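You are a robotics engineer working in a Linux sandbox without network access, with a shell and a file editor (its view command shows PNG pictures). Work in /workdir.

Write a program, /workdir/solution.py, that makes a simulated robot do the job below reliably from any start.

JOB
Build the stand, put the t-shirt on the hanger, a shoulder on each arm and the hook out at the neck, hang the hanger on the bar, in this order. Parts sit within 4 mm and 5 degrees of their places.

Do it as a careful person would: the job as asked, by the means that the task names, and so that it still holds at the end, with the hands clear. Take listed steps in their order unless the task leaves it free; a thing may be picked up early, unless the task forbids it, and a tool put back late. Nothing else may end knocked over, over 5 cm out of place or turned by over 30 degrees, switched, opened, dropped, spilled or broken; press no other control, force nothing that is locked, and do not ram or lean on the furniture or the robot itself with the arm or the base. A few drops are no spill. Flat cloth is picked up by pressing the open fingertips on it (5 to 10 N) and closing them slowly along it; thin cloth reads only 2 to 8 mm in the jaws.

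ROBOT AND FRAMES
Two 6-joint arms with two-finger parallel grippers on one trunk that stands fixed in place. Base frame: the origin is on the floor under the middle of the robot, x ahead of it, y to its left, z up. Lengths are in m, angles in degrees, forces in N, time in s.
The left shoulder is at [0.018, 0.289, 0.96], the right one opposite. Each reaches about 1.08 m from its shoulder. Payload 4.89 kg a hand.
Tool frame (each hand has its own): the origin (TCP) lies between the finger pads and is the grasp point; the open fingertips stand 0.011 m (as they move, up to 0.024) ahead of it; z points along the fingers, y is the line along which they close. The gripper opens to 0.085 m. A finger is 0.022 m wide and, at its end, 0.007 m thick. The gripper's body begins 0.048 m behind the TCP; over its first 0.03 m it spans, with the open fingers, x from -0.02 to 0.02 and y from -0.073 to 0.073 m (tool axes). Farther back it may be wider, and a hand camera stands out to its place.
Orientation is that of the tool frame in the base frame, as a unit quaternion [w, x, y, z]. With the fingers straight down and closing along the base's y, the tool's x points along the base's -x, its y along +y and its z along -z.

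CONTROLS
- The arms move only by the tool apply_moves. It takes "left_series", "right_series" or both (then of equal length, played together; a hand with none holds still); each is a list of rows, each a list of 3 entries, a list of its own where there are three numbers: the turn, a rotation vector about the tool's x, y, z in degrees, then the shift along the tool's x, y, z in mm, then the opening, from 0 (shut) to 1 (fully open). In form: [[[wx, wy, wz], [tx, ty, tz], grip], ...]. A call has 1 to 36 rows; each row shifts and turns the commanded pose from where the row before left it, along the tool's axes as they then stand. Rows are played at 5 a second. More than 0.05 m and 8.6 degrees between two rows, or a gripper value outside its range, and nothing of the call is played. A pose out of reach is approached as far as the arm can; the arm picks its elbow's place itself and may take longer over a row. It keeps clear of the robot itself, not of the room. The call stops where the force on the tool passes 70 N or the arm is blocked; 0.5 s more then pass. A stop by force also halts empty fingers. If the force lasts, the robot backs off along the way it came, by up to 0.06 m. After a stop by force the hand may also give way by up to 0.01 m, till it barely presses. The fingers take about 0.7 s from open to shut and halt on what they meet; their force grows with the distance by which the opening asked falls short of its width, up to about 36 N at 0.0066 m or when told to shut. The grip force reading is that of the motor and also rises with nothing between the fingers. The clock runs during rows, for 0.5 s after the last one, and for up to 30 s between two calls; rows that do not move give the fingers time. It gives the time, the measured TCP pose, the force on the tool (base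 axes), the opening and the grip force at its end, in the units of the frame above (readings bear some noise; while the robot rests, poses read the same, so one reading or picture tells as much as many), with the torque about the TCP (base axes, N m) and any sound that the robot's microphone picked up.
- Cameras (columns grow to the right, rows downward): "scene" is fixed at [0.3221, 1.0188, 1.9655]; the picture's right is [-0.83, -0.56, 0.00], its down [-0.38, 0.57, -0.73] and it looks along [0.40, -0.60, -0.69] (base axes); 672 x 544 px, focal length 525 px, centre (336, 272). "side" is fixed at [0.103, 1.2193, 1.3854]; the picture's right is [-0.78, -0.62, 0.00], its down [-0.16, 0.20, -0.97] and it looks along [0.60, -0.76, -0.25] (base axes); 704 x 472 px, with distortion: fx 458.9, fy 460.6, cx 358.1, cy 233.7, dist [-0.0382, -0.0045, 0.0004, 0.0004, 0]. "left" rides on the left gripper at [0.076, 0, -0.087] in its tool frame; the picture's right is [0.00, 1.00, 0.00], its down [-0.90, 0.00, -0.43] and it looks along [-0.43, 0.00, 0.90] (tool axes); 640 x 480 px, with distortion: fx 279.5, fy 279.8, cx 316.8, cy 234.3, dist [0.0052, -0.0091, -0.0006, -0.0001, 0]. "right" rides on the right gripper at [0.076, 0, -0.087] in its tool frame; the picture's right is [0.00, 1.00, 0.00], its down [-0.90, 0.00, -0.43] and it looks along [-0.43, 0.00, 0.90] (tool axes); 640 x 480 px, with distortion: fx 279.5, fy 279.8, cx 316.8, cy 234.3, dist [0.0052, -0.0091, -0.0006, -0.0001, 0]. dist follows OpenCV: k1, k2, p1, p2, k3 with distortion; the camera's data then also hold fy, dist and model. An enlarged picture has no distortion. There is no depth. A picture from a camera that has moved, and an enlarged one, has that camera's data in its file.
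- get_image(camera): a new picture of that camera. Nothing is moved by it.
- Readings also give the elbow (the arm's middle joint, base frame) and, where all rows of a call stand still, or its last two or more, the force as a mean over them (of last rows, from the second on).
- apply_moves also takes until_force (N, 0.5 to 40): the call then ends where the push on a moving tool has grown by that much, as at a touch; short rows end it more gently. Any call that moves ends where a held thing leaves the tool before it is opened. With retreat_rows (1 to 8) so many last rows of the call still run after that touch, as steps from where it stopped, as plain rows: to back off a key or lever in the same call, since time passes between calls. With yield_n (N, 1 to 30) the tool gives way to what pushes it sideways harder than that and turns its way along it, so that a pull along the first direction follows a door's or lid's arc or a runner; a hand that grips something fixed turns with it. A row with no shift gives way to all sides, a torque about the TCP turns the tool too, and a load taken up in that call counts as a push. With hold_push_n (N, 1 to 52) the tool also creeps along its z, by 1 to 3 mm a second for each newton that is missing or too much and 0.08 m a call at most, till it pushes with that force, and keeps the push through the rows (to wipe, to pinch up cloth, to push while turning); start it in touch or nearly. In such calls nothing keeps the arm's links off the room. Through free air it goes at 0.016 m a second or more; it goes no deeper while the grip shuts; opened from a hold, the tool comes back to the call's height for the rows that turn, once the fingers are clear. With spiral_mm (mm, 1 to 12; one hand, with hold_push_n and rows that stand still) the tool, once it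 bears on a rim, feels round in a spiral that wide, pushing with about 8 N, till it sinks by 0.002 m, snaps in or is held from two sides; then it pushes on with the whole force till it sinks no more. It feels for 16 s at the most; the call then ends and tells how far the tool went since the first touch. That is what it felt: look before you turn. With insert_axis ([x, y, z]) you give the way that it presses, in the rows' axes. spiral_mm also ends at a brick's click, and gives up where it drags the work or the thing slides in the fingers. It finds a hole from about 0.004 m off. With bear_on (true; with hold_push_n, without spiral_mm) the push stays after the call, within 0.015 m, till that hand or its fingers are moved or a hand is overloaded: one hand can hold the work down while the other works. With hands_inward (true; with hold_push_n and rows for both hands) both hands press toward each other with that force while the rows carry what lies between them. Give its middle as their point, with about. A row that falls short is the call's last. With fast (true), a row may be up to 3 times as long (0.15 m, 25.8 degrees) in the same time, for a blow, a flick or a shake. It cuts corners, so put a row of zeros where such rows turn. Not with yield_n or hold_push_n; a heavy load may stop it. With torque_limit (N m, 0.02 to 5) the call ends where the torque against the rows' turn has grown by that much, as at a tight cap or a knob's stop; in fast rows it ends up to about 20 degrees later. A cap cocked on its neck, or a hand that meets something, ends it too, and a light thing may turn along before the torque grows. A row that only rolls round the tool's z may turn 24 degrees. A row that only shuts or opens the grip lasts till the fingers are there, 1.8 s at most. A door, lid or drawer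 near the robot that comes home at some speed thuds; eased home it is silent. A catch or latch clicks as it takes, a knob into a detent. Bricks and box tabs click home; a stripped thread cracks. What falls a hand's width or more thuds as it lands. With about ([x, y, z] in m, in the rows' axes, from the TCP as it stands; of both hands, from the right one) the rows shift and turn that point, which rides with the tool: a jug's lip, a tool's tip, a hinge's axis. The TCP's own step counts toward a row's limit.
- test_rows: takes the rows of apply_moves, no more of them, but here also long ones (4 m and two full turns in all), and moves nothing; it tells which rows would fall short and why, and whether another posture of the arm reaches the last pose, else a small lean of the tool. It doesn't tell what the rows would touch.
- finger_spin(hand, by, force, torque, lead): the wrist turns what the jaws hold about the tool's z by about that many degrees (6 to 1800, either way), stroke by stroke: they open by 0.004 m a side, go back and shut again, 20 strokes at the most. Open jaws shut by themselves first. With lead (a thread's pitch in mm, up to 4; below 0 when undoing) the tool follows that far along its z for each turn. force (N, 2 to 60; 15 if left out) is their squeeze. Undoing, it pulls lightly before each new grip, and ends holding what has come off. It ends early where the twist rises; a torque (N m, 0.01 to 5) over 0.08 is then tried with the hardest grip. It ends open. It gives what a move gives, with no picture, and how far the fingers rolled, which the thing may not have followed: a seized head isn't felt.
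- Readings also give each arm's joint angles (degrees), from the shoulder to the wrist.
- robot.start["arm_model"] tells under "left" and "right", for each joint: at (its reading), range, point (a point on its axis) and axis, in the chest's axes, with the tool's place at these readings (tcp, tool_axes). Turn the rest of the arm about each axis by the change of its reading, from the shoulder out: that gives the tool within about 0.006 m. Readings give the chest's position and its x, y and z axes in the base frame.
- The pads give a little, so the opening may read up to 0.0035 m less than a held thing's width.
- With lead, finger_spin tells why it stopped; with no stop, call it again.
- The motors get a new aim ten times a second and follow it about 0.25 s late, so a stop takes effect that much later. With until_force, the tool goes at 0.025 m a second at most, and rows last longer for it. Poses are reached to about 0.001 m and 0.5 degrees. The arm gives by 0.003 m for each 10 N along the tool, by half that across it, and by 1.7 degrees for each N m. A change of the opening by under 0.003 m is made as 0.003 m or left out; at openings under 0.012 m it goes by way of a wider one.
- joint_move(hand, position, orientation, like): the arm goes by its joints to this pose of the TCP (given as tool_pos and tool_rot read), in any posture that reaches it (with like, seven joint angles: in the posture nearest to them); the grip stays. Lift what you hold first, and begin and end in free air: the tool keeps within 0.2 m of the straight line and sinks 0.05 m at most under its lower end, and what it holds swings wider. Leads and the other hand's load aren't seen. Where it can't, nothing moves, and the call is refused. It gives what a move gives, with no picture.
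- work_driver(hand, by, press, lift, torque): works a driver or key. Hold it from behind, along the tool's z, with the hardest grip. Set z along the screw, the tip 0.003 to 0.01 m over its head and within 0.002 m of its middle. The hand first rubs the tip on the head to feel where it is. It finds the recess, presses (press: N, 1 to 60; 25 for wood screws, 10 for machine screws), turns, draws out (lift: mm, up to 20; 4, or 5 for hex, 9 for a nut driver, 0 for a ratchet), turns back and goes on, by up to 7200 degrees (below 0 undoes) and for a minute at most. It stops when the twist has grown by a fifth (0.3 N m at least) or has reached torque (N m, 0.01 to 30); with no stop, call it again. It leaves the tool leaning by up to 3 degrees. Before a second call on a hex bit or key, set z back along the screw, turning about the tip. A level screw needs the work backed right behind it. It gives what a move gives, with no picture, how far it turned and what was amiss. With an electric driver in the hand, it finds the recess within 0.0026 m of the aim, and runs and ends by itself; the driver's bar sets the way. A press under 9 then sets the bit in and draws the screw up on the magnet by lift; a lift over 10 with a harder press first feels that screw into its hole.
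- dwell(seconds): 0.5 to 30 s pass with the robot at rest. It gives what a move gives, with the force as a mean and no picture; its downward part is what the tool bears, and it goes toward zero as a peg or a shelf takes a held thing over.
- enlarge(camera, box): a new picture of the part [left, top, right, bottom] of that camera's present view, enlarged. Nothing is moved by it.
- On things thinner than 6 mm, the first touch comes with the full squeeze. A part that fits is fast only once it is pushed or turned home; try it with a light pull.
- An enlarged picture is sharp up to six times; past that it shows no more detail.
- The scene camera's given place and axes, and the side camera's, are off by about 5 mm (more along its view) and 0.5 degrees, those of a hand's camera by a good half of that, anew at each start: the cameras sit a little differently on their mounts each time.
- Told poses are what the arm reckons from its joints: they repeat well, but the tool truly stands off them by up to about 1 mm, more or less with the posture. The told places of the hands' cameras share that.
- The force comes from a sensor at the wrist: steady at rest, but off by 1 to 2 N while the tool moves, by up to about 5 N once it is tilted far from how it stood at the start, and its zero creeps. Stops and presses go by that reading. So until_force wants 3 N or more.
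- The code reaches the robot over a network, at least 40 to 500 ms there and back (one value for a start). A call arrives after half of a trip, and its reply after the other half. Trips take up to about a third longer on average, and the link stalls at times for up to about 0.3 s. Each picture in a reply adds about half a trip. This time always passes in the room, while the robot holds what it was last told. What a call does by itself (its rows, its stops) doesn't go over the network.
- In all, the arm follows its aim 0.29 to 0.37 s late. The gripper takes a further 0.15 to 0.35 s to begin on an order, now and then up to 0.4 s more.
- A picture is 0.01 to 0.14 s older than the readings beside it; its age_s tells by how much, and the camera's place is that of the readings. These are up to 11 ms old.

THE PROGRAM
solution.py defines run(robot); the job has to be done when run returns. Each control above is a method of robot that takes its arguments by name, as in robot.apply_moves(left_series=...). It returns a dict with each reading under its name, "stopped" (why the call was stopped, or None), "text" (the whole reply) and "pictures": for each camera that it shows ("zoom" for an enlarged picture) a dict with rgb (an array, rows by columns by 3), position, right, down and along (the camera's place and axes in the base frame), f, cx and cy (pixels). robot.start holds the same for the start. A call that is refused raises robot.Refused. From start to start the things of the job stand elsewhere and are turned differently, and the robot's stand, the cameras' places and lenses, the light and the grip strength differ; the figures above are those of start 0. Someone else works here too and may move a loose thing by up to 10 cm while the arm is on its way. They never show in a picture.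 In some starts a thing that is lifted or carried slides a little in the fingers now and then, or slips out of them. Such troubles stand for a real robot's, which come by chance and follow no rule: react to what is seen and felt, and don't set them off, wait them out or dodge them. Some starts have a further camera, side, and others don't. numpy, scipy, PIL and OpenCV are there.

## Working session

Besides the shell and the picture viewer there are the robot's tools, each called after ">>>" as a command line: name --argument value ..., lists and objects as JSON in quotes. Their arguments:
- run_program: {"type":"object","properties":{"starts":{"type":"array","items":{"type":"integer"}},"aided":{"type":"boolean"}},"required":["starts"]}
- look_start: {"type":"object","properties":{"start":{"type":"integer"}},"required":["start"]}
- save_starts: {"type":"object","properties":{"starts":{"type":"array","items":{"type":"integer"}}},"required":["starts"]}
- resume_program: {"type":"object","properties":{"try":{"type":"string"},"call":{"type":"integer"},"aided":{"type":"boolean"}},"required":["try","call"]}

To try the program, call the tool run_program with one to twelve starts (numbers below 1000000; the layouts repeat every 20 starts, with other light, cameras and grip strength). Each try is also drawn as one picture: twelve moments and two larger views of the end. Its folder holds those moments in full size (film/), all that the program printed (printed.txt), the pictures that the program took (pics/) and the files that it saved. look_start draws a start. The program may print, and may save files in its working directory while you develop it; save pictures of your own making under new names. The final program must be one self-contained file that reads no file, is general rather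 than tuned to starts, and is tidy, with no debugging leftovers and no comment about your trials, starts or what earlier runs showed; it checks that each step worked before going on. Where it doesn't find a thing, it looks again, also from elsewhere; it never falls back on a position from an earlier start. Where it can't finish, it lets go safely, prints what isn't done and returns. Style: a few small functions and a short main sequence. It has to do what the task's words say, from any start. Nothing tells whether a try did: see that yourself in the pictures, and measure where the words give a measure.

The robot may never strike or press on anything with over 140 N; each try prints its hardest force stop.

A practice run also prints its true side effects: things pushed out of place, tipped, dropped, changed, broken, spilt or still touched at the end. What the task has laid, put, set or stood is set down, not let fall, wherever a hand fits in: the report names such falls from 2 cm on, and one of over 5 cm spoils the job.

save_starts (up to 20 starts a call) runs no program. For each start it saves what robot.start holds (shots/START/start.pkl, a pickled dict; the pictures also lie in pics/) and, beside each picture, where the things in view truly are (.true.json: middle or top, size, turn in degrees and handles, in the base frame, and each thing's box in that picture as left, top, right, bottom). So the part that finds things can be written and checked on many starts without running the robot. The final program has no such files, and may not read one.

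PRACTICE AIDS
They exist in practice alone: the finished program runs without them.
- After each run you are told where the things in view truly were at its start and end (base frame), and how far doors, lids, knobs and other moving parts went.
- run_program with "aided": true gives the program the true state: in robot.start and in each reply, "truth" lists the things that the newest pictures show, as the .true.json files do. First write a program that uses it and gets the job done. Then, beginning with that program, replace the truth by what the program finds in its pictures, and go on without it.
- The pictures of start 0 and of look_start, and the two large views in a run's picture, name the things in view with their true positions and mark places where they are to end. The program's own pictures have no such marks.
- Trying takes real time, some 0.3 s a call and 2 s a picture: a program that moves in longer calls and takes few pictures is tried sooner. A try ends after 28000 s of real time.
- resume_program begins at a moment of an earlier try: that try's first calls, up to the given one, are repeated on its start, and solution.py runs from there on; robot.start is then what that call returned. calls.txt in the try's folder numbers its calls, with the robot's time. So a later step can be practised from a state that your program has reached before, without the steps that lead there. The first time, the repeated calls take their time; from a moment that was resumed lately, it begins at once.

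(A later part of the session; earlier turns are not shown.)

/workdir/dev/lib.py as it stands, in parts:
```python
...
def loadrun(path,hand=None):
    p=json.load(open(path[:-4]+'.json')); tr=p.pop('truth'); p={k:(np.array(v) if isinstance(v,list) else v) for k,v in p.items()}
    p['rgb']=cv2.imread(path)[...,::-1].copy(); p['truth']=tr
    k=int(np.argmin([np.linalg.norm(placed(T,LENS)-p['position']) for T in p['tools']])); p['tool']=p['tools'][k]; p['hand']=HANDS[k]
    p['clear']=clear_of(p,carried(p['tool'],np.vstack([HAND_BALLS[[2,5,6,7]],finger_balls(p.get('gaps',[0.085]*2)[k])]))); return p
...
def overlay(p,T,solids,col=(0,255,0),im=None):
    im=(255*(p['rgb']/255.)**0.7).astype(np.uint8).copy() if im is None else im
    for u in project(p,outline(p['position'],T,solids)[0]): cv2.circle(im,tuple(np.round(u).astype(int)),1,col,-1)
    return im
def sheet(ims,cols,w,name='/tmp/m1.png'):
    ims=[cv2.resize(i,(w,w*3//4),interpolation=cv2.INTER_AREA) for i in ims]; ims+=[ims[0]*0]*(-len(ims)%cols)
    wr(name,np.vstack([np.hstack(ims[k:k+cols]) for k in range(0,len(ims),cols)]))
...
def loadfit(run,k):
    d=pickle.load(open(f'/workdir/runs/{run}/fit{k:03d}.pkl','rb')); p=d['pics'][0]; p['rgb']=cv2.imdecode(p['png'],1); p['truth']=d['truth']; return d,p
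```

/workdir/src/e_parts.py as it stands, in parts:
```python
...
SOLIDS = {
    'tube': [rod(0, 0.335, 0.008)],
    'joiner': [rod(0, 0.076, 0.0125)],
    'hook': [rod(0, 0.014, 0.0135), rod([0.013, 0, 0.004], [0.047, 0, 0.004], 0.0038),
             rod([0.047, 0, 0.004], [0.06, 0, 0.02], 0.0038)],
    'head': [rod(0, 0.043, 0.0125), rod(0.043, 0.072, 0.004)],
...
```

```bash
cd /workdir && cat dev/lib.py dev/ed.py; cat exp/dev.py exp/as3.py exp/full1.py; cat dev/percept.py; ls runs | tail -30
```

```text
import glob
for f in sorted(glob.glob('/workdir/src/[a-y]_*.py')): exec(compile(open(f).read(),f,'exec'))
import json, pickle, os, sys, time
np.set_printoptions(precision=4,suppress=True,linewidth=180)
def loadpic(path):
    p=json.load(open(path[:-4]+'.json')); p={k:(np.array(v) if isinstance(v,list) else v) for k,v in p.items()}
    p['rgb']=cv2.imread(path)[...,::-1].copy(); return p
def wr(name,im,gamma=1):
    im=np.asarray(im)
    if im.dtype==bool: im=im*255
    if gamma!=1: im=255*(im/255.)**gamma
    im=np.clip(im,0,255).astype(np.uint8)
    cv2.imwrite(name,im[...,::-1] if im.ndim==3 else im)
def ortho(pic,centre,size,z,px=0.0005,yaw=0):
    """top view: image up = +x (rotated by yaw), image left = +y"""
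    nx,ny=int(size[0]/px),int(size[1]/px)
    i,j=np.mgrid[:nx,:ny]
    P=np.array([centre[0],centre[1],z])+((nx/2-i)*px)[...,None]*heading(yaw)+((ny/2-j)*px)[...,None]*heading(yaw+90)
    uv=project(pic,P).astype(np.float32)
    return cv2.remap(pic['rgb'],uv[...,0],uv[...,1],cv2.INTER_CUBIC)
def loadrun(path,hand=None):
    p=json.load(open(path[:-4]+'.json')); tr=p.pop('truth'); p={k:(np.array(v) if isinstance(v,list) else v) for k,v in p.items()}
    p['rgb']=cv2.imread(path)[...,::-1].copy(); p['truth']=tr
    k=int(np.argmin([np.linalg.norm(placed(T,LENS)-p['position']) for T in p['tools']])); p['tool']=p['tools'][k]; p['hand']=HANDS[k]
    p['clear']=clear_of(p,carried(p['tool'],np.vstack([HAND_BALLS[[2,5,6,7]],finger_balls(p.get('gaps',[0.085]*2)[k])]))); return p
def tr(p,name): return [t for t in p['truth'] if t['name']==name]
NAMES={'joiner':'tube joiner','hook':'side hook','head':'post head','knob':'end knob','tube':'steel tube','bar':'top bar'}
def alltruth(pics):
    return list({(t['name'],tuple(t['centre'])):t for p in pics for t in p['truth']}.values())
def overlay(p,T,solids,col=(0,255,0),im=None):
    im=(255*(p['rgb']/255.)**0.7).astype(np.uint8).copy() if im is None else im
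    for u in project(p,outline(p['position'],T,solids)[0]): cv2.circle(im,tuple(np.round(u).astype(int)),1,col,-1)
    return im
def sheet(ims,cols,w,name='/tmp/m1.png'):
    ims=[cv2.resize(i,(w,w*3//4),interpolation=cv2.INTER_AREA) for i in ims]; ims+=[ims[0]*0]*(-len(ims)%cols)
    wr(name,np.vstack([np.hstack(ims[k:k+cols]) for k in range(0,len(ims),cols)]))
def loadraw(path,gap=0.085):
    """a picture from a run's pics/ folder"""
    p=loadpic(path); y=p['right']; z=unit(0.903*p['along']-0.43*p['down']); R=np.column_stack([np.cross(y,z),y,z]); p['tool']=frame(p['position']-R@LENS,R)
    p['clear']=clear_of(p,carried(p['tool'],np.vstack([HAND_BALLS[[2,5,6,7]],finger_balls(gap)]))); return p
def loadfit(run,k):
    d=pickle.load(open(f'/workdir/runs/{run}/fit{k:03d}.pkl','rb')); p=d['pics'][0]; p['rgb']=cv2.imdecode(p['png'],1); p['truth']=d['truth']; return d,p
def sub(f,a,b,n=1):
    f='/workdir/'+f; s=open(f).read(); assert s.count(a)>=1,(f,a); open(f,'w').write(s.replace(a,b) if n==0 else s.replace(a,b,n))
def cut(f,start,end,new):
    f='/workdir/'+f; s=open(f).read(); i=s.index(start); j=s.index(end,i) if end else len(s); open(f,'w').write(s[:i]+new+s[j:])
A,B,C,D,E_,F,G,H,S,J=['src/'+n+'.py' for n in 'a_core b_kin c_cam d_plan e_parts f_see g_find h_hold i_stand j_shirt'.split()]


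import time, json
np.set_printoptions(precision=4, suppress=True, linewidth=200)
def truth(rig,name): return [t for t in rig.now.get('truth',[]) if t['name']==name]
def note(rig,m):
    with open('log.txt','a') as f: f.write(f"[{time.strftime('%H:%M:%S')} t={rig.now['clock']}] {m}\n")
def keep(rig,name,pic):
    cv2.imwrite(name+'.png',np.ascontiguousarray(pic['rgb'][...,::-1]))
    d={k:(np.asarray(v).tolist() if not isinstance(v,str) else v) for k,v in pic.items() if k not in ('rgb','clear')}
    d['tools']=[rig.pose(h).tolist() for h in HANDS]; d['truth']=rig.now.get('truth'); d['gaps']=[rig.gap(h) for h in HANDS]; d['held']=rig.held['left'] and rig.held['left'].pose.tolist()
    json.dump(d,open(name+'.json','w'))
def layout(rig):
    b=[t for t in rig.robot.start['truth'] if t['name']=='rail base'][0]['centre']
    L=[(.857,.092),(.846,-.191),(.882,-.073),(.856,.036),(.903,.053),(.908,-.017),(.947,-.068),(.906,-.087),(.899,-.039),(.915,-.058),(.913,-.038),(.901,-.022),(.888,.003),(.927,-.067),(.897,.083),(.926,-.033),(.915,.01),(.91,-.022),(.916,-.052),(.939,-.061)]
    return int(np.argmin(np.linalg.norm(np.array(L)-b[:2],axis=1)))
EDGE=[.464,.468,.568,.528,.52,.524,.568,.552,.528,.572,.508,.528,.536,.56,.524,.524,.512,.524,.512,.57]
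def looking(target, distance, yaw, lean, roll=0, up=0):
    """tool pose whose camera has the target `up` degrees above its axis"""
    T=tool([0,0,0],yaw,lean,roll); a=np.radians(25.5+up)
    T[:3,3]=np.array(target)-T[:3,:3]@(LENS+distance*np.array([-np.sin(a),0,np.cos(a)]))
    return T
NAMES={'joiner':'tube joiner','hook':'side hook','head':'post head','knob':'end knob','tube':'steel tube','bar':'top bar','hanger':'hanger'}
MID={'joiner':[0,0,.038],'hook':[.025,0,.0115],'head':[0,0,.036],'knob':[0,0,.016],'tube':[0,0,.1675],'bar':[0,0,.008],'hanger':[0,0,-.024]}
import pickle
COUNT=[0]; RIG=[]; FITS=[]
def mm(v,d=0): return ','.join(f'{x:.{d}f}' for x in np.ravel(v)*1000)
def nearest(rig,kind,T):
    c=placed(T,MID[kind]); ts=truth(rig,NAMES[kind])
    if not ts: return 'unseen'
    t=min(ts,key=lambda t:np.linalg.norm(c-t['centre'])); return f"[{mm(c-t['centre'])}] y{t['yaw']:.0f} t{t['tilt']}"
_ef=edge_fit
def edge_fit(pic,T,solids,shifts,turns=(),trust=0.01):
    pics=[pic]; s,R=_ef(pic,T,solids,shifts,turns,trust); rig=RIG[0]; COUNT[0]+=1
    if 'DRY' not in globals(): pickle.dump(dict(pics=[{**{k:v for k,v in p.items() if k not in('rgb','clear')},'png':cv2.imencode('.jpg',p['rgb'],[1,96])[1]} for p in pics],T=T,solids=solids,shifts=shifts,turns=turns,R=R,score=s,truth=rig.now.get('truth'),
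            tools=[rig.pose(h) for h in HANDS],held={h:p and (p.kind,p.pose) for h,p in rig.held.items()}),open(f'fit{COUNT[0]:03d}.pkl','wb'))
    FITS.append((f'#{COUNT[0]}:' if not FITS else '')+f'{s*100:.0f}')
    if solids[0] is SOLIDS['hook'][0] and len(turns): note(rig,f"  hook yaw {yaw_of(R[:3,0]):.1f} want {yaw_of(T[:3,0]):.1f} {nearest(rig,'hook',R)}")
    return s,R
_note=note
def note(rig,m): _note(rig,m+' '+' '.join(FITS)); FITS.clear()
_cp=compare
def compare(rig,hand,post,joint,end,views=2):
    m,e=_cp(rig,hand,post,joint,end,views); note(rig,f'  mouth [{mm(m-on_post(rig,post,joint.mouth),1)}] end [{mm((e-end)[:3,3],1)}] {angle_between(e,end):.1f}deg'); return m,e
_in=inspect
def inspect(rig,hand,part):
    r=_in(rig,hand,part)
    if not any(np.linalg.norm(p.middle-part.middle)<0.025 for p in r):
        note(rig,f'  not at its place: {part.kind} {nearest(rig,part.kind,part.pose)} found {len(r)}'); keep(rig,f"miss{rig.now['clock']:.0f}",zoom_on(rig,hand,part.middle,0.9 if part.kind in LONG else 0.18))
    return r
_pk=pick
def pick(rig,hand,part,P,G):
    m=f'pick {hand} {part.kind} {part.score:.2f} err {nearest(rig,part.kind,part.pose)}'
    try: _pk(rig,hand,part,P,G)
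    finally: note(rig,m+f' gap {rig.gap(hand)}')
_fi=feel_in
def feel_in(place,depth=0.01,force=4):
    rig=RIG[0]; hs=[]; t0=rig.torque('left')
    def pl(o,**how):
        h=place(o,**how)
        if 'options' in how: hs.append(h)
        return h
    try: return _fi(pl,depth,force)
    finally: note(rig,f"  pecks {mm(hs,1)}"+(f" dT {rig.torque('left')-t0}" if depth==0.007 else ''))
_lg=let_go
def let_go(rig,hand,away=None):
    if rig.held[hand] and (away is None or rig.held[hand].kind=='knob'): FITS.append(f"home z {held_pose(rig,hand)[2,3]:.4f} F {rig.force(hand)}")
    _lg(rig,hand,away)
_mo=mount
def mount(rig,hand,joint):
    _mo(rig,hand,joint)
    if 'truth' in rig.now: rig.picture('scene')
    note(rig,f'== {hand} {joint.kind} '+nearest(rig,joint.kind,frame(on_post(rig,hand,joint.seat),turn(Z,90*SIDE[hand]))))
_ca=calibrate
def calibrate(rig,hand): _ca(rig,hand); note(rig,f"cal {mm(rig.mounts[hand],1)}")
_tr=travel
def travel(rig,hand,goal,opening=None,rest=0):
    try: _tr(rig,hand,goal,opening,rest)
    except Failed:
        note(rig,f"travel {hand} to {goal[:3,3]} {joints_for(hand,goal)} at {rig.joints(hand)}: {rig.now.get('text','')[:300]!r}"); raise
def print(*a): note(RIG[0],'!! '+' '.join(map(str,a)))
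_Rig=Rig
class Rig(_Rig):
    def __init__(s,robot): _Rig.__init__(s,robot); RIG[:]=[s]
    def call(s,name,**a):
        r=_Rig.call(s,name,**a)
        if r.get('stopped') and 'until_force' not in a or 'heard' in r.get('text',''): note(s,f"   stop {str(r.get('stopped'))[:110]} {[l for l in r['text'].splitlines() if 'heard' in l]}")
        return r
T0=time.time(); CAP=135*60
class Late(Exception): pass
def shirt(rig): return (truth(rig,'t-shirt') or [None])[0]
def tell(rig,m):
    s=shirt(rig); h=truth(rig,'hanger'); extra=''; T=rig.pose('right'); hand='left' if rig.held['left'] else 'right'
    if rig.held[hand]:
        H=held_pose(rig,hand); R=H[:3,:3]
        extra=f" tcp [{mm((T[:3,3]-H[:3,3])@R)}] FL {rig.force('left')@R}"
        if h: extra+=f" hanger [{mm((h[0]['centre']-placed(H,MID['hanger']))@R)}] tilt {h[0]['tilt']} dyaw {wrap(h[0]['yaw']-yaw_of(-R[:,0])):.0f}"
        if s: extra+=f" neckH [{mm((s['neck']-H[:3,3])@R)}] sl {[mm((c-H[:3,3])@R) for c in np.array(s['own_corners'][2:])]}"
    note(rig,f"{m} gaps {rig.gap('left')} {rig.gap('right')} neckR [{s and mm((s['neck']-T[:3,3])@T[:3,:3])}]{extra}")
def snap(rig,name,*cams):
    if 'DRY' in globals(): return print(f'<{name} {rig.now["clock"]:.0f}>',end=' ')
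    for c in cams:
        far='side' if 'side' in rig.robot.start['pictures'] else 'scene'
        keep(rig,f"{rig.now['clock']:04.0f}_{name}_{c}",zoom_on(rig,far,rig.pose('right')[:3,3]+[0.03,0.05,-0.15],0.8) if c=='far' else rig.picture(c))
    tell(rig,name)
def after(name,*cams):
    f=globals()[name]
    def g(rig,*a,**k):
        if time.time()-T0>CAP: raise Late
        r=f(rig,*a,**k)
        if isinstance(r,(bool,np.bool_)): FITS.append(f'-> {r}')
        snap(rig,name,*cams); return r
    globals()[name]=g
for name,*cams in (('build_stand','scene'),('hoist_sleeve',),('pinch_collar','right'),('lay_down','right'),('fetch_hanger',),('square_grip',),('stretch','right'),('thread','far'),
                   ('lift_shirt','far'),('pass_hanger',),('centre_shirt','far'),('put_sleeve_down','far'),('put_hanger_back','far'),('steer',),('true_up','scene'),('hang_up','scene')): after(name,*cams)
_bs=build_stand
def state(rig): note(rig,'state '+' '.join(f"{t['name'].split()[-1]}[{mm(t['centre'])}]y{t.get('yaw',0):.0f}t{t.get('tilt')}" for t in rig.now.get('truth',[]) if t['centre'][2]>1.1 or t['name']=='rail base'))
def build_stand(rig): _bs(rig); state(rig)
_le=lead
def lead(rig,stances,**how):
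    r=_le(rig,stances,**how); note(rig,f"  lead {r}/{len(stances)} tension {tension(rig):.1f} gap {rig.gap('right')}"); return r
_si=sleeve_in
def sleeve_in(pics,near):
    rig=RIG[0]; s=shirt(rig)
    for k,q in enumerate(pics): keep(rig,f"{rig.now['clock']:04.0f}_heap{k}",q)
    tip=_si(pics,near); note(rig,f"sleeve {tip} err [{s and mm(tip-s['corners'][0])}]"); return tip
_li=lip_in; SEEN=[]
def lip_in(pic,spots):
    rig=RIG[0]; keep(rig,f"{rig.now['clock']:04.0f}_neck",pic); s=_li(pic,spots); SEEN.append(s)
    if shirt(rig): N=np.array(shirt(rig)['neck'])-NECK_LEVEL; FITS.append(f'({yaw_of(N):.0f},{np.linalg.norm(N[:2])*1000:.0f},{N[2]*1000:.0f})')
    return s
_fn=find_neck
def find_neck(rig):
    SEEN.clear(); m=_fn(rig); err=''
    if m is not None:
        err=f"az {yaw_of(m-NECK_LEVEL):.0f}"
        if shirt(rig): N=np.array(shirt(rig)['neck']); err+=f" err [{mm((m-N)@turn(Z,yaw_of(N-NECK_LEVEL)+122))}]"
    note(rig,f"neck {err or 'none'} {np.array(SEEN)[:,np.sum(SEEN,0).argmax()].round(2)}"); return m
def changed(name,hand):
    f=globals()[name]
    def g(rig):
        a=rig.held[hand].pose; f(rig); D=np.linalg.inv(a)@rig.held[hand].pose
        tell(rig,f"{name} [{mm(D[:3,3],1)}] {np.degrees(Rotation.from_matrix(D[:3,:3]).as_rotvec()).round(1)}")
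    globals()[name]=g
changed('measure_hook','right'); changed('measure_hanger','left')
_no=neck_offset
def neck_offset(pic,H):
    rig=RIG[0]; keep(rig,f"{rig.now['clock']:04.0f}_z",dict(pic,H=H)); s=shirt(rig)
    r=_no(pic,H); note(rig,f"off {r:.3f} true {s and round((s['neck']-H[:3,3])@H[:3,0],3)} edge {sleeve_edge(pic,H):.3f}"); return r
_mr=measure_rail
def measure_rail(rig):
    B,lean=_mr(rig); D=np.linalg.inv(rail(rig))@B; t=truth(rig,'top bar')
    note(rig,f"rail off {mm(D[0,3],1)} yaw {yaw_of(D[:3,0]):.1f} "+(f"true [{mm((t[0]['centre']-rail(rig)[:3,3])@rail(rig)[:3,:3],1)}] {wrap(t[0]['yaw']-yaw_of(rail(rig)[:3,1]),180):.1f}" if t else '')); return B,lean
_run=run
def run(robot):
    np.set_printoptions(precision=2)
    try: _run(robot)
    except Late: note(RIG[0],'!! LATE')
    state(RIG[0])
"""rods and small parts on the saved pictures of runs, against the start's truth"""
import sys
src=sys.argv[1]
exec(open('/workdir/dev/lib.py').read().replace('/workdir/src/',f'/workdir/{src}/'))
MID={'joiner':[0,0,.038],'hook':[.025,0,.0115],'head':[0,0,.036],'knob':[0,0,.016],'tube':[0,0,.1675],'bar':[0,0,.008]}
def things(n):
    return list({(x['name'],tuple(x['centre'])):x for f in glob.glob(f'/workdir/shots/{n%20}/pics/*.true.json') for x in json.load(open(f))['things']}.values())
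def err(p,th):
    c=placed(p.pose,MID[p.kind]); t=min((t for t in th if t['name']==NAMES[p.kind]),key=lambda t:np.linalg.norm(c-t['centre'])); return (c-t['centre'])*1000,t
mode=sys.argv[2]
for d in [d for a in sys.argv[3:] for d in sorted(glob.glob(f'/workdir/runs/{a}'))]:
    n=int(d.split('start')[1]); th=things(n); out=[]
    if mode=='over':
        fs=sorted(f for f in glob.glob(d+'/pics/*.png') if ('left' in f or 'right' in f) and '000_' not in f)[:4]
        ps=distinct([q for f in fs for pic in [loadraw(f)] for q in rods(TopView([pic], [*pic['position'][:2], RACK_HEIGHT] + 0.2 * X, (0.45, 0.45), 0.003))])
        out=[f"{p.kind[0]}{e[0]:.0f},{e[1]:.0f}" for p in sorted(ps,key=lambda p:-p.middle[1]) for e in [err(p,th)[0]]]
    else:
        for f in sorted(glob.glob(d+'/pics/*zoom.json')):
            j=json.load(open(f)); pos=np.array(j['position'])
            if mode=='long' and j['f']<400 and j['along'][2]<-0.7 and pos[1]<-0.1 and pos[2]<1.2:
                p=loadraw(f[:-5]+'.png'); spot=on_level(p,[320,175],RACK_HEIGHT)
                ps=rods(TopView([p],spot,(0.33,0.33),0.002)); out.append('('+' '.join(f"{p.kind[0]}{e[0]:.0f},{e[1]:.0f}"+('!' if abs(e[2])>5 else '') for p in sorted(ps,key=lambda p:-p.middle[1]) for e in [err(p,th)[0]])+')')
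            if mode=='small' and 700<j['f']<900 and pos[2]<1.0:
                p=loadpic(f[:-5]+'.png'); p['clear']=np.ones(p['rgb'].shape[:2],np.float32); spot=on_level(p,np.array(p['rgb'].shape[1::-1])/2,0.735)
                ps=[q for q in small_parts(TopView([p],spot,(0.1,0.1),0.0005)) if q.kind in('hook','knob')]
                out+=[f"{q.kind[0]}{q.score*100:.0f}:{np.linalg.norm(e):.0f},{wrap(yaw_of(q.pose[:3,0] if q.kind=='hook' else -q.pose[:3,2])-t['yaw']):.0f}" for q in ps for e,t in [err(q,th)]]
    print(n,' '.join(out))
029_start217
029_start219
029_start228
030_start300
030_start301
030_start302
030_start303
030_start304
030_start305
030_start306
030_start307
030_start308
030_start309
030_start310
030_start311
031_start304
032_start304
033_start304
034_start312
034_start313
034_start314
034_start315
034_start316
034_start317
034_start318
034_start319
034_start322
034_start325
034_start328
034_start331
```

```bash
cd /workdir && grep -n "measure_hook" runs/034_*/log.txt runs/030_*/log.txt runs/029_*/log.txt | cut -c1-220; ls runs/034_start331 | tail -30
```

```text
runs/034_start314/log.txt:101:[23:56:23 t=1242.2] measure_hook [2.1,0.0,-2.5] [-0.  -2.7 -0. ] gaps 0.0848 0.0047 neckR [None] tcp [-34,-0,47] FL [ 0.01 -1.3  -0.09] #151:62
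runs/034_start314/log.txt:103:[23:58:50 t=1255.7] measure_hook [0.3,0.0,-0.2] [ 0.  -0.2 -0. ] gaps 0.0853 0.0047 neckR [None] tcp [-34,-0,48] FL [-0.29 -1.53 -0.37] #152:65
runs/034_start314/log.txt:105:[00:01:21 t=1272.8] measure_hook [-0.3,0.0,0.2] [0.  0.1 0. ] gaps 0.0853 0.0047 neckR [None] tcp [-34,-0,47] FL [ 0.41 -1.47 -0.51] #153:65
runs/034_start316/log.txt:87:[23:50:35 t=1000.8] measure_hook [-0.5,0.0,-2.7] [ 0.  -1.6 -0. ] gaps 0.0853 0.0049 neckR [None] tcp [-32,-1,48] FL [ 3.81 -0.56  1.7 ] #133:63
runs/034_start316/log.txt:89:[23:53:17 t=1013.1] measure_hook [0.6,0.0,-0.5] [ 0.  -0.5 -0. ] gaps 0.0853 0.0049 neckR [None] tcp [-32,-1,49] FL [ 2.68 -1.17  1.81] #134:65
runs/034_start316/log.txt:91:[23:55:23 t=1026.3] measure_hook [-0.2,0.0,-0.3] [ 0.  -0.1 -0. ] gaps 0.0853 0.0049 neckR [None] tcp [-32,-1,49] FL [ 3.03 -0.74  1.29] #135:64
runs/034_start317/log.txt:93:[23:54:10 t=1087.8] measure_hook [0.8,0.0,-4.4] [ 0.  -4.6 -0. ] gaps 0.0851 0.0048 neckR [None] tcp [-32,-0,51] FL [-1.15  1.91 -0.81] #127:55
runs/034_start317/log.txt:95:[23:56:50 t=1102.0] measure_hook [0.8,-0.0,-0.1] [-0. -0. -0.] gaps 0.0849 0.0048 neckR [None] tcp [-33,-0,51] FL [-1.75  1.96 -0.76] #128:59
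runs/034_start317/log.txt:97:[23:58:55 t=1115.1] measure_hook [0.5,-0.0,-0.8] [-0.  -0.7  0. ] gaps 0.0851 0.0048 neckR [None] tcp [-32,-0,52] FL [-0.55  1.76  0.04] #129:59
runs/034_start318/log.txt:87:[23:49:09 t=1000.8] measure_hook [1.8,-0.0,-2.4] [-0.  -1.4 -0. ] gaps 0.0852 0.0048 neckR [None] tcp [-35,1,47] FL [0.1  2.22 0.28] #132:59
runs/034_start318/log.txt:89:[23:52:19 t=1014.7] measure_hook [1.5,0.0,-1.5] [-0.  -0.2  0. ] gaps 0.0852 0.0048 neckR [None] tcp [-36,1,48] FL [-0.86  1.73  0.12] #133:60
runs/034_start319/log.txt:105:[23:56:17 t=1251.2] measure_hook [2.3,0.0,-3.0] [-0.  -1.3  0. ] gaps 0.0852 0.0048 neckR [None] tcp [-35,-0,47] FL [-0.81 -0.18 -1.38] #150:56
runs/034_start319/log.txt:107:[23:58:45 t=1265.8] measure_hook [-0.7,0.0,0.7] [-0.  -0.5 -0. ] gaps 0.0852 0.0048 neckR [None] tcp [-33,-0,47] FL [-0.29  0.37 -1.89] #151:61
runs/034_start319/log.txt:109:[00:00:55 t=1279.6] measure_hook [0.9,-0.0,-0.4] [ 0.   0.1 -0. ] gaps 0.0852 0.0048 neckR [None] tcp [-34,-0,47] FL [-1.01  0.01 -0.08] #152:61
runs/034_start325/log.txt:92:[23:52:39 t=1093.8] measure_hook [4.5,-0.0,-4.2] [-0.   0.3 -0. ] gaps 0.0848 0.0053 neckR [None] tcp [-40,-0,47] FL [ 0.15  2.82 -0.71] #140:50
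runs/034_start328/log.txt:91:[23:53:37 t=1180.8] measure_hook [1.0,0.0,-2.1] [-0.   0.3  0. ] gaps 0.0853 0.0049 neckR [None] tcp [-35,-1,46] FL [-1.23  2.55  4.37] #135:58
runs/034_start328/log.txt:93:[23:56:45 t=1197.4] measure_hook [1.0,-0.0,-0.1] [-0.  -2.4 -0. ] gaps 0.0853 0.0049 neckR [None] tcp [-34,-1,47] FL [-0.07  2.69  4.2 ] #136:61
runs/034_start331/log.txt:87:[23:58:53 t=1076.8] measure_hook [-0.5,-0.0,-1.5] [-0.   4.9  0. ] gaps 0.0853 0.0047 neckR [None] tcp [-37,-0,41] FL [-1.97 -2.11 -2.88] #124:52
runs/034_start331/log.txt:89:[00:01:23 t=1091.1] measure_hook [0.6,-0.0,-0.0] [ 0.   1.9 -0. ] gaps 0.0848 0.0047 neckR [None] tcp [-39,-0,40] FL [-1.78 -2.5  -2.72] #125:53
runs/030_start300/log.txt:89:[21:07:29 t=1121.6] measure_hook [0.1,-0.0,-4.1] [-0.  -2.6  0. ] gaps 0.0853 0.0047 neckR [56,9,117] tcp [-30,-0,51] FL [ 0.19 -2.1   1.99] hanger [2,-0,3] tilt 4 dyaw 2 neckH [56,9,-46] sl 
runs/030_start300/log.txt:91:[21:10:47 t=1136.6] measure_hook [0.3,-0.0,-0.3] [ 0.  -0.6  0. ] gaps 0.0853 0.0047 neckR [66,5,83] tcp [-30,-0,52] FL [-0.29 -1.85  2.52] hanger [0,0,4] tilt 4 dyaw 1 neckH [20,5,-41] sl ['
runs/030_start300/log.txt:93:[21:13:14 t=1150.6] measure_hook [0.9,-0.0,-0.6] [ 0.  -0.3 -0. ] gaps 0.0853 0.0047 neckR [73,5,74] tcp [-31,-0,53] FL [-0.34 -2.45  2.13] hanger [-0,-0,4] tilt 4 dyaw 1 neckH [8,5,-45] sl [
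runs/030_start301/log.txt:93:[21:09:49 t=1116.1] measure_hook [0.9,0.0,-1.5] [-0.  -1.9 -0. ] gaps 0.0853 0.0049 neckR [63,12,96] tcp [-31,0,48] FL [0.29 5.34 1.98] hanger [1,0,1] tilt 4 dyaw 4 neckH [35,12,-46] sl ['229
runs/030_start301/log.txt:95:[21:12:56 t=1130.0] measure_hook [0.9,-0.0,-0.3] [-0.  -1.7  0. ] gaps 0.0853 0.0049 neckR [69,6,76] tcp [-31,0,49] FL [0.33 4.74 2.27] hanger [-0,0,1] tilt 4 dyaw 3 neckH [11,6,-44] sl ['205
runs/030_start302/log.txt:95:[21:16:25 t=1165.4] measure_hook [0.6,0.0,-3.8] [ 0.  -3.4 -0. ] gaps 0.0848 0.0047 neckR [69,11,103] tcp [-29,-1,52] FL [0.13 1.11 2.19] hanger [2,-1,1] tilt 4 dyaw 1 neckH [38,10,-52] sl ['
runs/030_start302/log.txt:97:[21:18:53 t=1180.6] measure_hook [-0.7,0.0,-0.3] [-0.  1.  0.] gaps 0.0853 0.0047 neckR [69,6,85] tcp [-30,-1,52] FL [-0.47  1.66  1.82] hanger [2,-1,2] tilt 4 dyaw 1 neckH [24,5,-44] sl ['23
runs/030_start302/log.txt:99:[21:21:31 t=1196.4] measure_hook [0.9,0.0,0.2] [-0.  -1.4 -0. ] gaps 0.0853 0.0047 neckR [78,5,68] tcp [-29,-1,52] FL [-0.87  1.12  1.96] hanger [1,-1,1] tilt 4 dyaw 1 neckH [3,4,-47] sl ['21
runs/030_start303/log.txt:94:[21:17:50 t=1113.9] measure_hook [0.3,0.0,-3.3] [-0.  -2.6 -0. ] gaps 0.0853 0.0047 neckR [59,10,110] tcp [-30,0,51] FL [-0.24 -1.13 -0.89] hanger [1,-0,2] tilt 4 dyaw 2 neckH [49,10,-46] sl 
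runs/030_start303/log.txt:96:[21:20:43 t=1127.7] measure_hook [0.5,-0.0,-0.3] [-0.   0.2 -0. ] gaps 0.0853 0.0047 neckR [64,6,85] tcp [-30,0,51] FL [-0.58 -0.56 -0.77] hanger [2,-0,2] tilt 4 dyaw 1 neckH [24,6,-41] sl ['
runs/030_start303/log.txt:98:[21:22:49 t=1140.8] measure_hook [0.8,-0.0,-0.6] [-0.  -1.1 -0. ] gaps 0.0849 0.0047 neckR [74,5,73] tcp [-30,0,52] FL [-0.22 -0.72 -1.49] hanger [0,-0,3] tilt 4 dyaw 1 neckH [7,6,-45] sl ['2
runs/030_start304/log.txt:90:[21:06:38 t=1059.7] measure_hook [1.1,-0.0,-4.5] [-0.  -3.5 -0. ] gaps 0.085 0.0047 neckR [60,8,106] tcp [-29,-2,53] FL [ 3.04  0.57 -2.19] hanger [1,-3,4] tilt 4 dyaw 1 neckH [44,6,-45] sl [
runs/030_start304/log.txt:92:[21:10:20 t=1073.8] measure_hook [-0.1,0.0,-0.5] [-0.   0.5  0. ] gaps 0.0846 0.0047 neckR [64,4,87] tcp [-30,-2,53] FL [ 2.66  0.35 -2.35] hanger [1,-3,4] tilt 4 dyaw 1 neckH [25,2,-40] sl [
runs/030_start304/log.txt:94:[21:13:20 t=1086.9] measure_hook [0.2,-0.0,0.1] [-0.  -0.6  0. ] gaps 0.085 0.0047 neckR [73,5,74] tcp [-29,-2,53] FL [ 2.53  0.64 -2.07] hanger [1,-3,4] tilt 4 dyaw 1 neckH [9,3,-44] sl ['22
runs/030_start306/log.txt:88:[21:18:10 t=1205.0] measure_hook [1.2,-0.0,-2.9] [0.  3.5 0. ] gaps 0.0852 0.0052 neckR [81,4,53] tcp [-38,1,46] FL [-0.6  -3.68 -1.33] hanger [-1,0,1] tilt 3 dyaw 8 neckH [-9,4,-47] sl ['243
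runs/030_start307/log.txt:86:[21:10:44 t=1073.3] measure_hook [1.9,0.0,-2.0] [ 0.  -1.5  0. ] gaps 0.085 0.0047 neckR [61,6,95] tcp [-33,-0,49] FL [-0.26  1.68 -0.71] hanger [0,-1,1] tilt 3 dyaw 4 neckH [33,6,-43] sl ['2
runs/030_start307/log.txt:88:[21:13:44 t=1087.8] measure_hook [0.1,0.0,-0.5] [0.  0.1 0. ] gaps 0.085 0.0047 neckR [70,6,84] tcp [-33,-0,49] FL [-0.68  2.05  0.11] hanger [-0,-0,1] tilt 3 dyaw 3 neckH [20,6,-46] sl ['241
runs/030_start307/log.txt:90:[21:15:49 t=1101.1] measure_hook [-0.2,0.0,0.3] [ 0.  -0.3  0. ] gaps 0.0846 0.0047 neckR [73,5,76] tcp [-32,-0,49] FL [ 0.05  1.61 -0.31] hanger [-0,-0,1] tilt 3 dyaw 2 neckH [12,5,-47] sl [
runs/030_start309/log.txt:94:[21:09:11 t=1111.1] measure_hook [1.2,-0.0,-4.0] [ 0.  -3.1  0. ] gaps 0.0848 0.0048 neckR [70,13,93] tcp [-30,-1,51] FL [-0.18 -0.82  0.91] hanger [1,-1,3] tilt 5 dyaw 4 neckH [29,12,-49] sl
runs/030_start309/log.txt:96:[21:12:24 t=1124.3] measure_hook [0.0,0.0,-0.3] [ 0.  -0.4  0. ] gaps 0.0853 0.0048 neckR [67,6,83] tcp [-30,-1,52] FL [-0.44 -0.14  0.83] hanger [1,-1,4] tilt 4 dyaw 3 neckH [20,6,-43] sl ['
runs/030_start309/log.txt:98:[21:14:37 t=1137.8] measure_hook [-0.3,-0.0,0.2] [ 0.  -0.5  0. ] gaps 0.0853 0.0048 neckR [72,5,74] tcp [-29,-1,52] FL [ 0.17 -0.49  0.49] hanger [1,-0,3] tilt 4 dyaw 3 neckH [10,5,-44] sl [
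runs/030_start310/log.txt:83:[21:05:21 t=971.2] measure_hook [0.7,0.0,-2.7] [-0.  -2.1 -0. ] gaps 0.0853 0.0047 neckR [58,10,112] tcp [-32,1,49] FL [-1.31  0.48  3.45] hanger [1,1,2] tilt 4 dyaw 1 neckH [51,10,-46] sl ['
runs/030_start310/log.txt:85:[21:08:30 t=984.7] measure_hook [1.1,0.0,-0.1] [-0.  -1.5 -0. ] gaps 0.0853 0.0047 neckR [65,6,83] tcp [-31,1,50] FL [-1.2   0.09  3.19] hanger [0,1,2] tilt 4 dyaw 0 neckH [19,6,-43] sl ['233
runs/030_start310/log.txt:87:[21:12:07 t=1000.9] measure_hook [0.5,0.0,-0.5] [-0.   0.1 -0. ] gaps 0.0853 0.0047 neckR [71,6,76] tcp [-32,1,50] FL [-1.71  0.25  3.52] hanger [0,0,2] tilt 4 dyaw 0 neckH [10,6,-45] sl ['23
fit102.pkl
fit103.pkl
fit104.pkl
fit105.pkl
fit106.pkl
fit107.pkl
fit108.pkl
fit109.pkl
fit110.pkl
fit111.pkl
fit112.pkl
fit113.pkl
fit114.pkl
fit115.pkl
fit116.pkl
fit117.pkl
fit118.pkl
fit119.pkl
fit120.pkl
fit121.pkl
fit122.pkl
fit123.pkl
fit124.pkl
fit125.pkl
log.txt
miss204.json
miss204.png
pics
printed.txt
solution.py
```

```bash
cd /workdir && cat > /tmp/t1.py <<'E'
exec(open('dev/lib.py').read())
ims=[]
for run,k in (('034_start331',124),('034_start331',125),('034_start317',127),('034_start325',140)):
    d,p=loadfit(run,k)
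    im=overlay(p,d['T'],d['solids'],(255,255,0)); im=overlay(p,d['R'],d['solids'],(0,255,0),im); ims.append(im)
sheet(ims,2,800)
E
python3 /tmp/t1.py
```

```text
(no output)
```

View /tmp/m1.png

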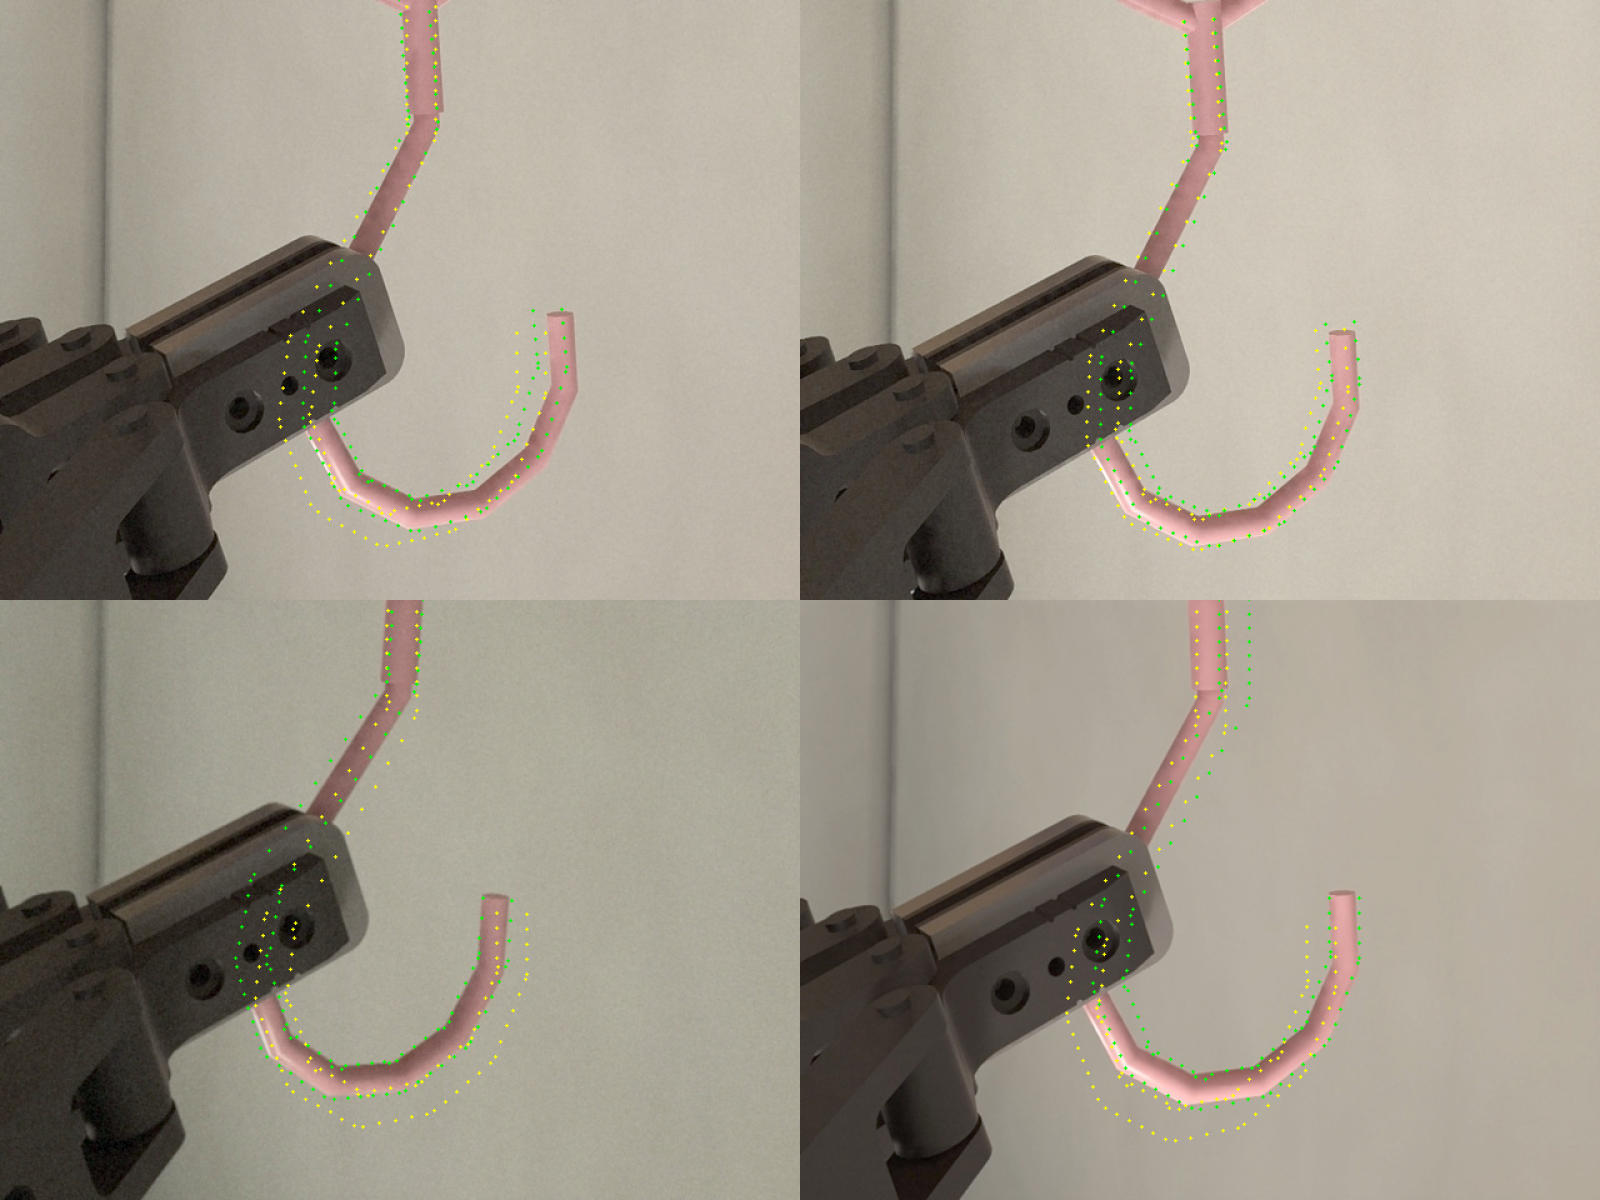

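```bash
cd /workdir && ls runs/034_*/*_z.png runs/030_*/*_z.png | wc -l; cat > /tmp/t1.py <<'E'
exec(open('dev/lib.py').read())
ims=[]
for f in sorted(glob.glob('runs/034_start331/*_z.png'))+sorted(glob.glob('runs/034_start325/*_z.png'))+sorted(glob.glob('runs/034_start317/*_z.png'))[:1]:
    p=loadrun(f)
    ims.append(overlay(p,p['H'],SOLIDS['hanger'])[::-1,::-1])
sheet(ims,2,900)
E
python3 /tmp/t1.py
```

```text
43
```

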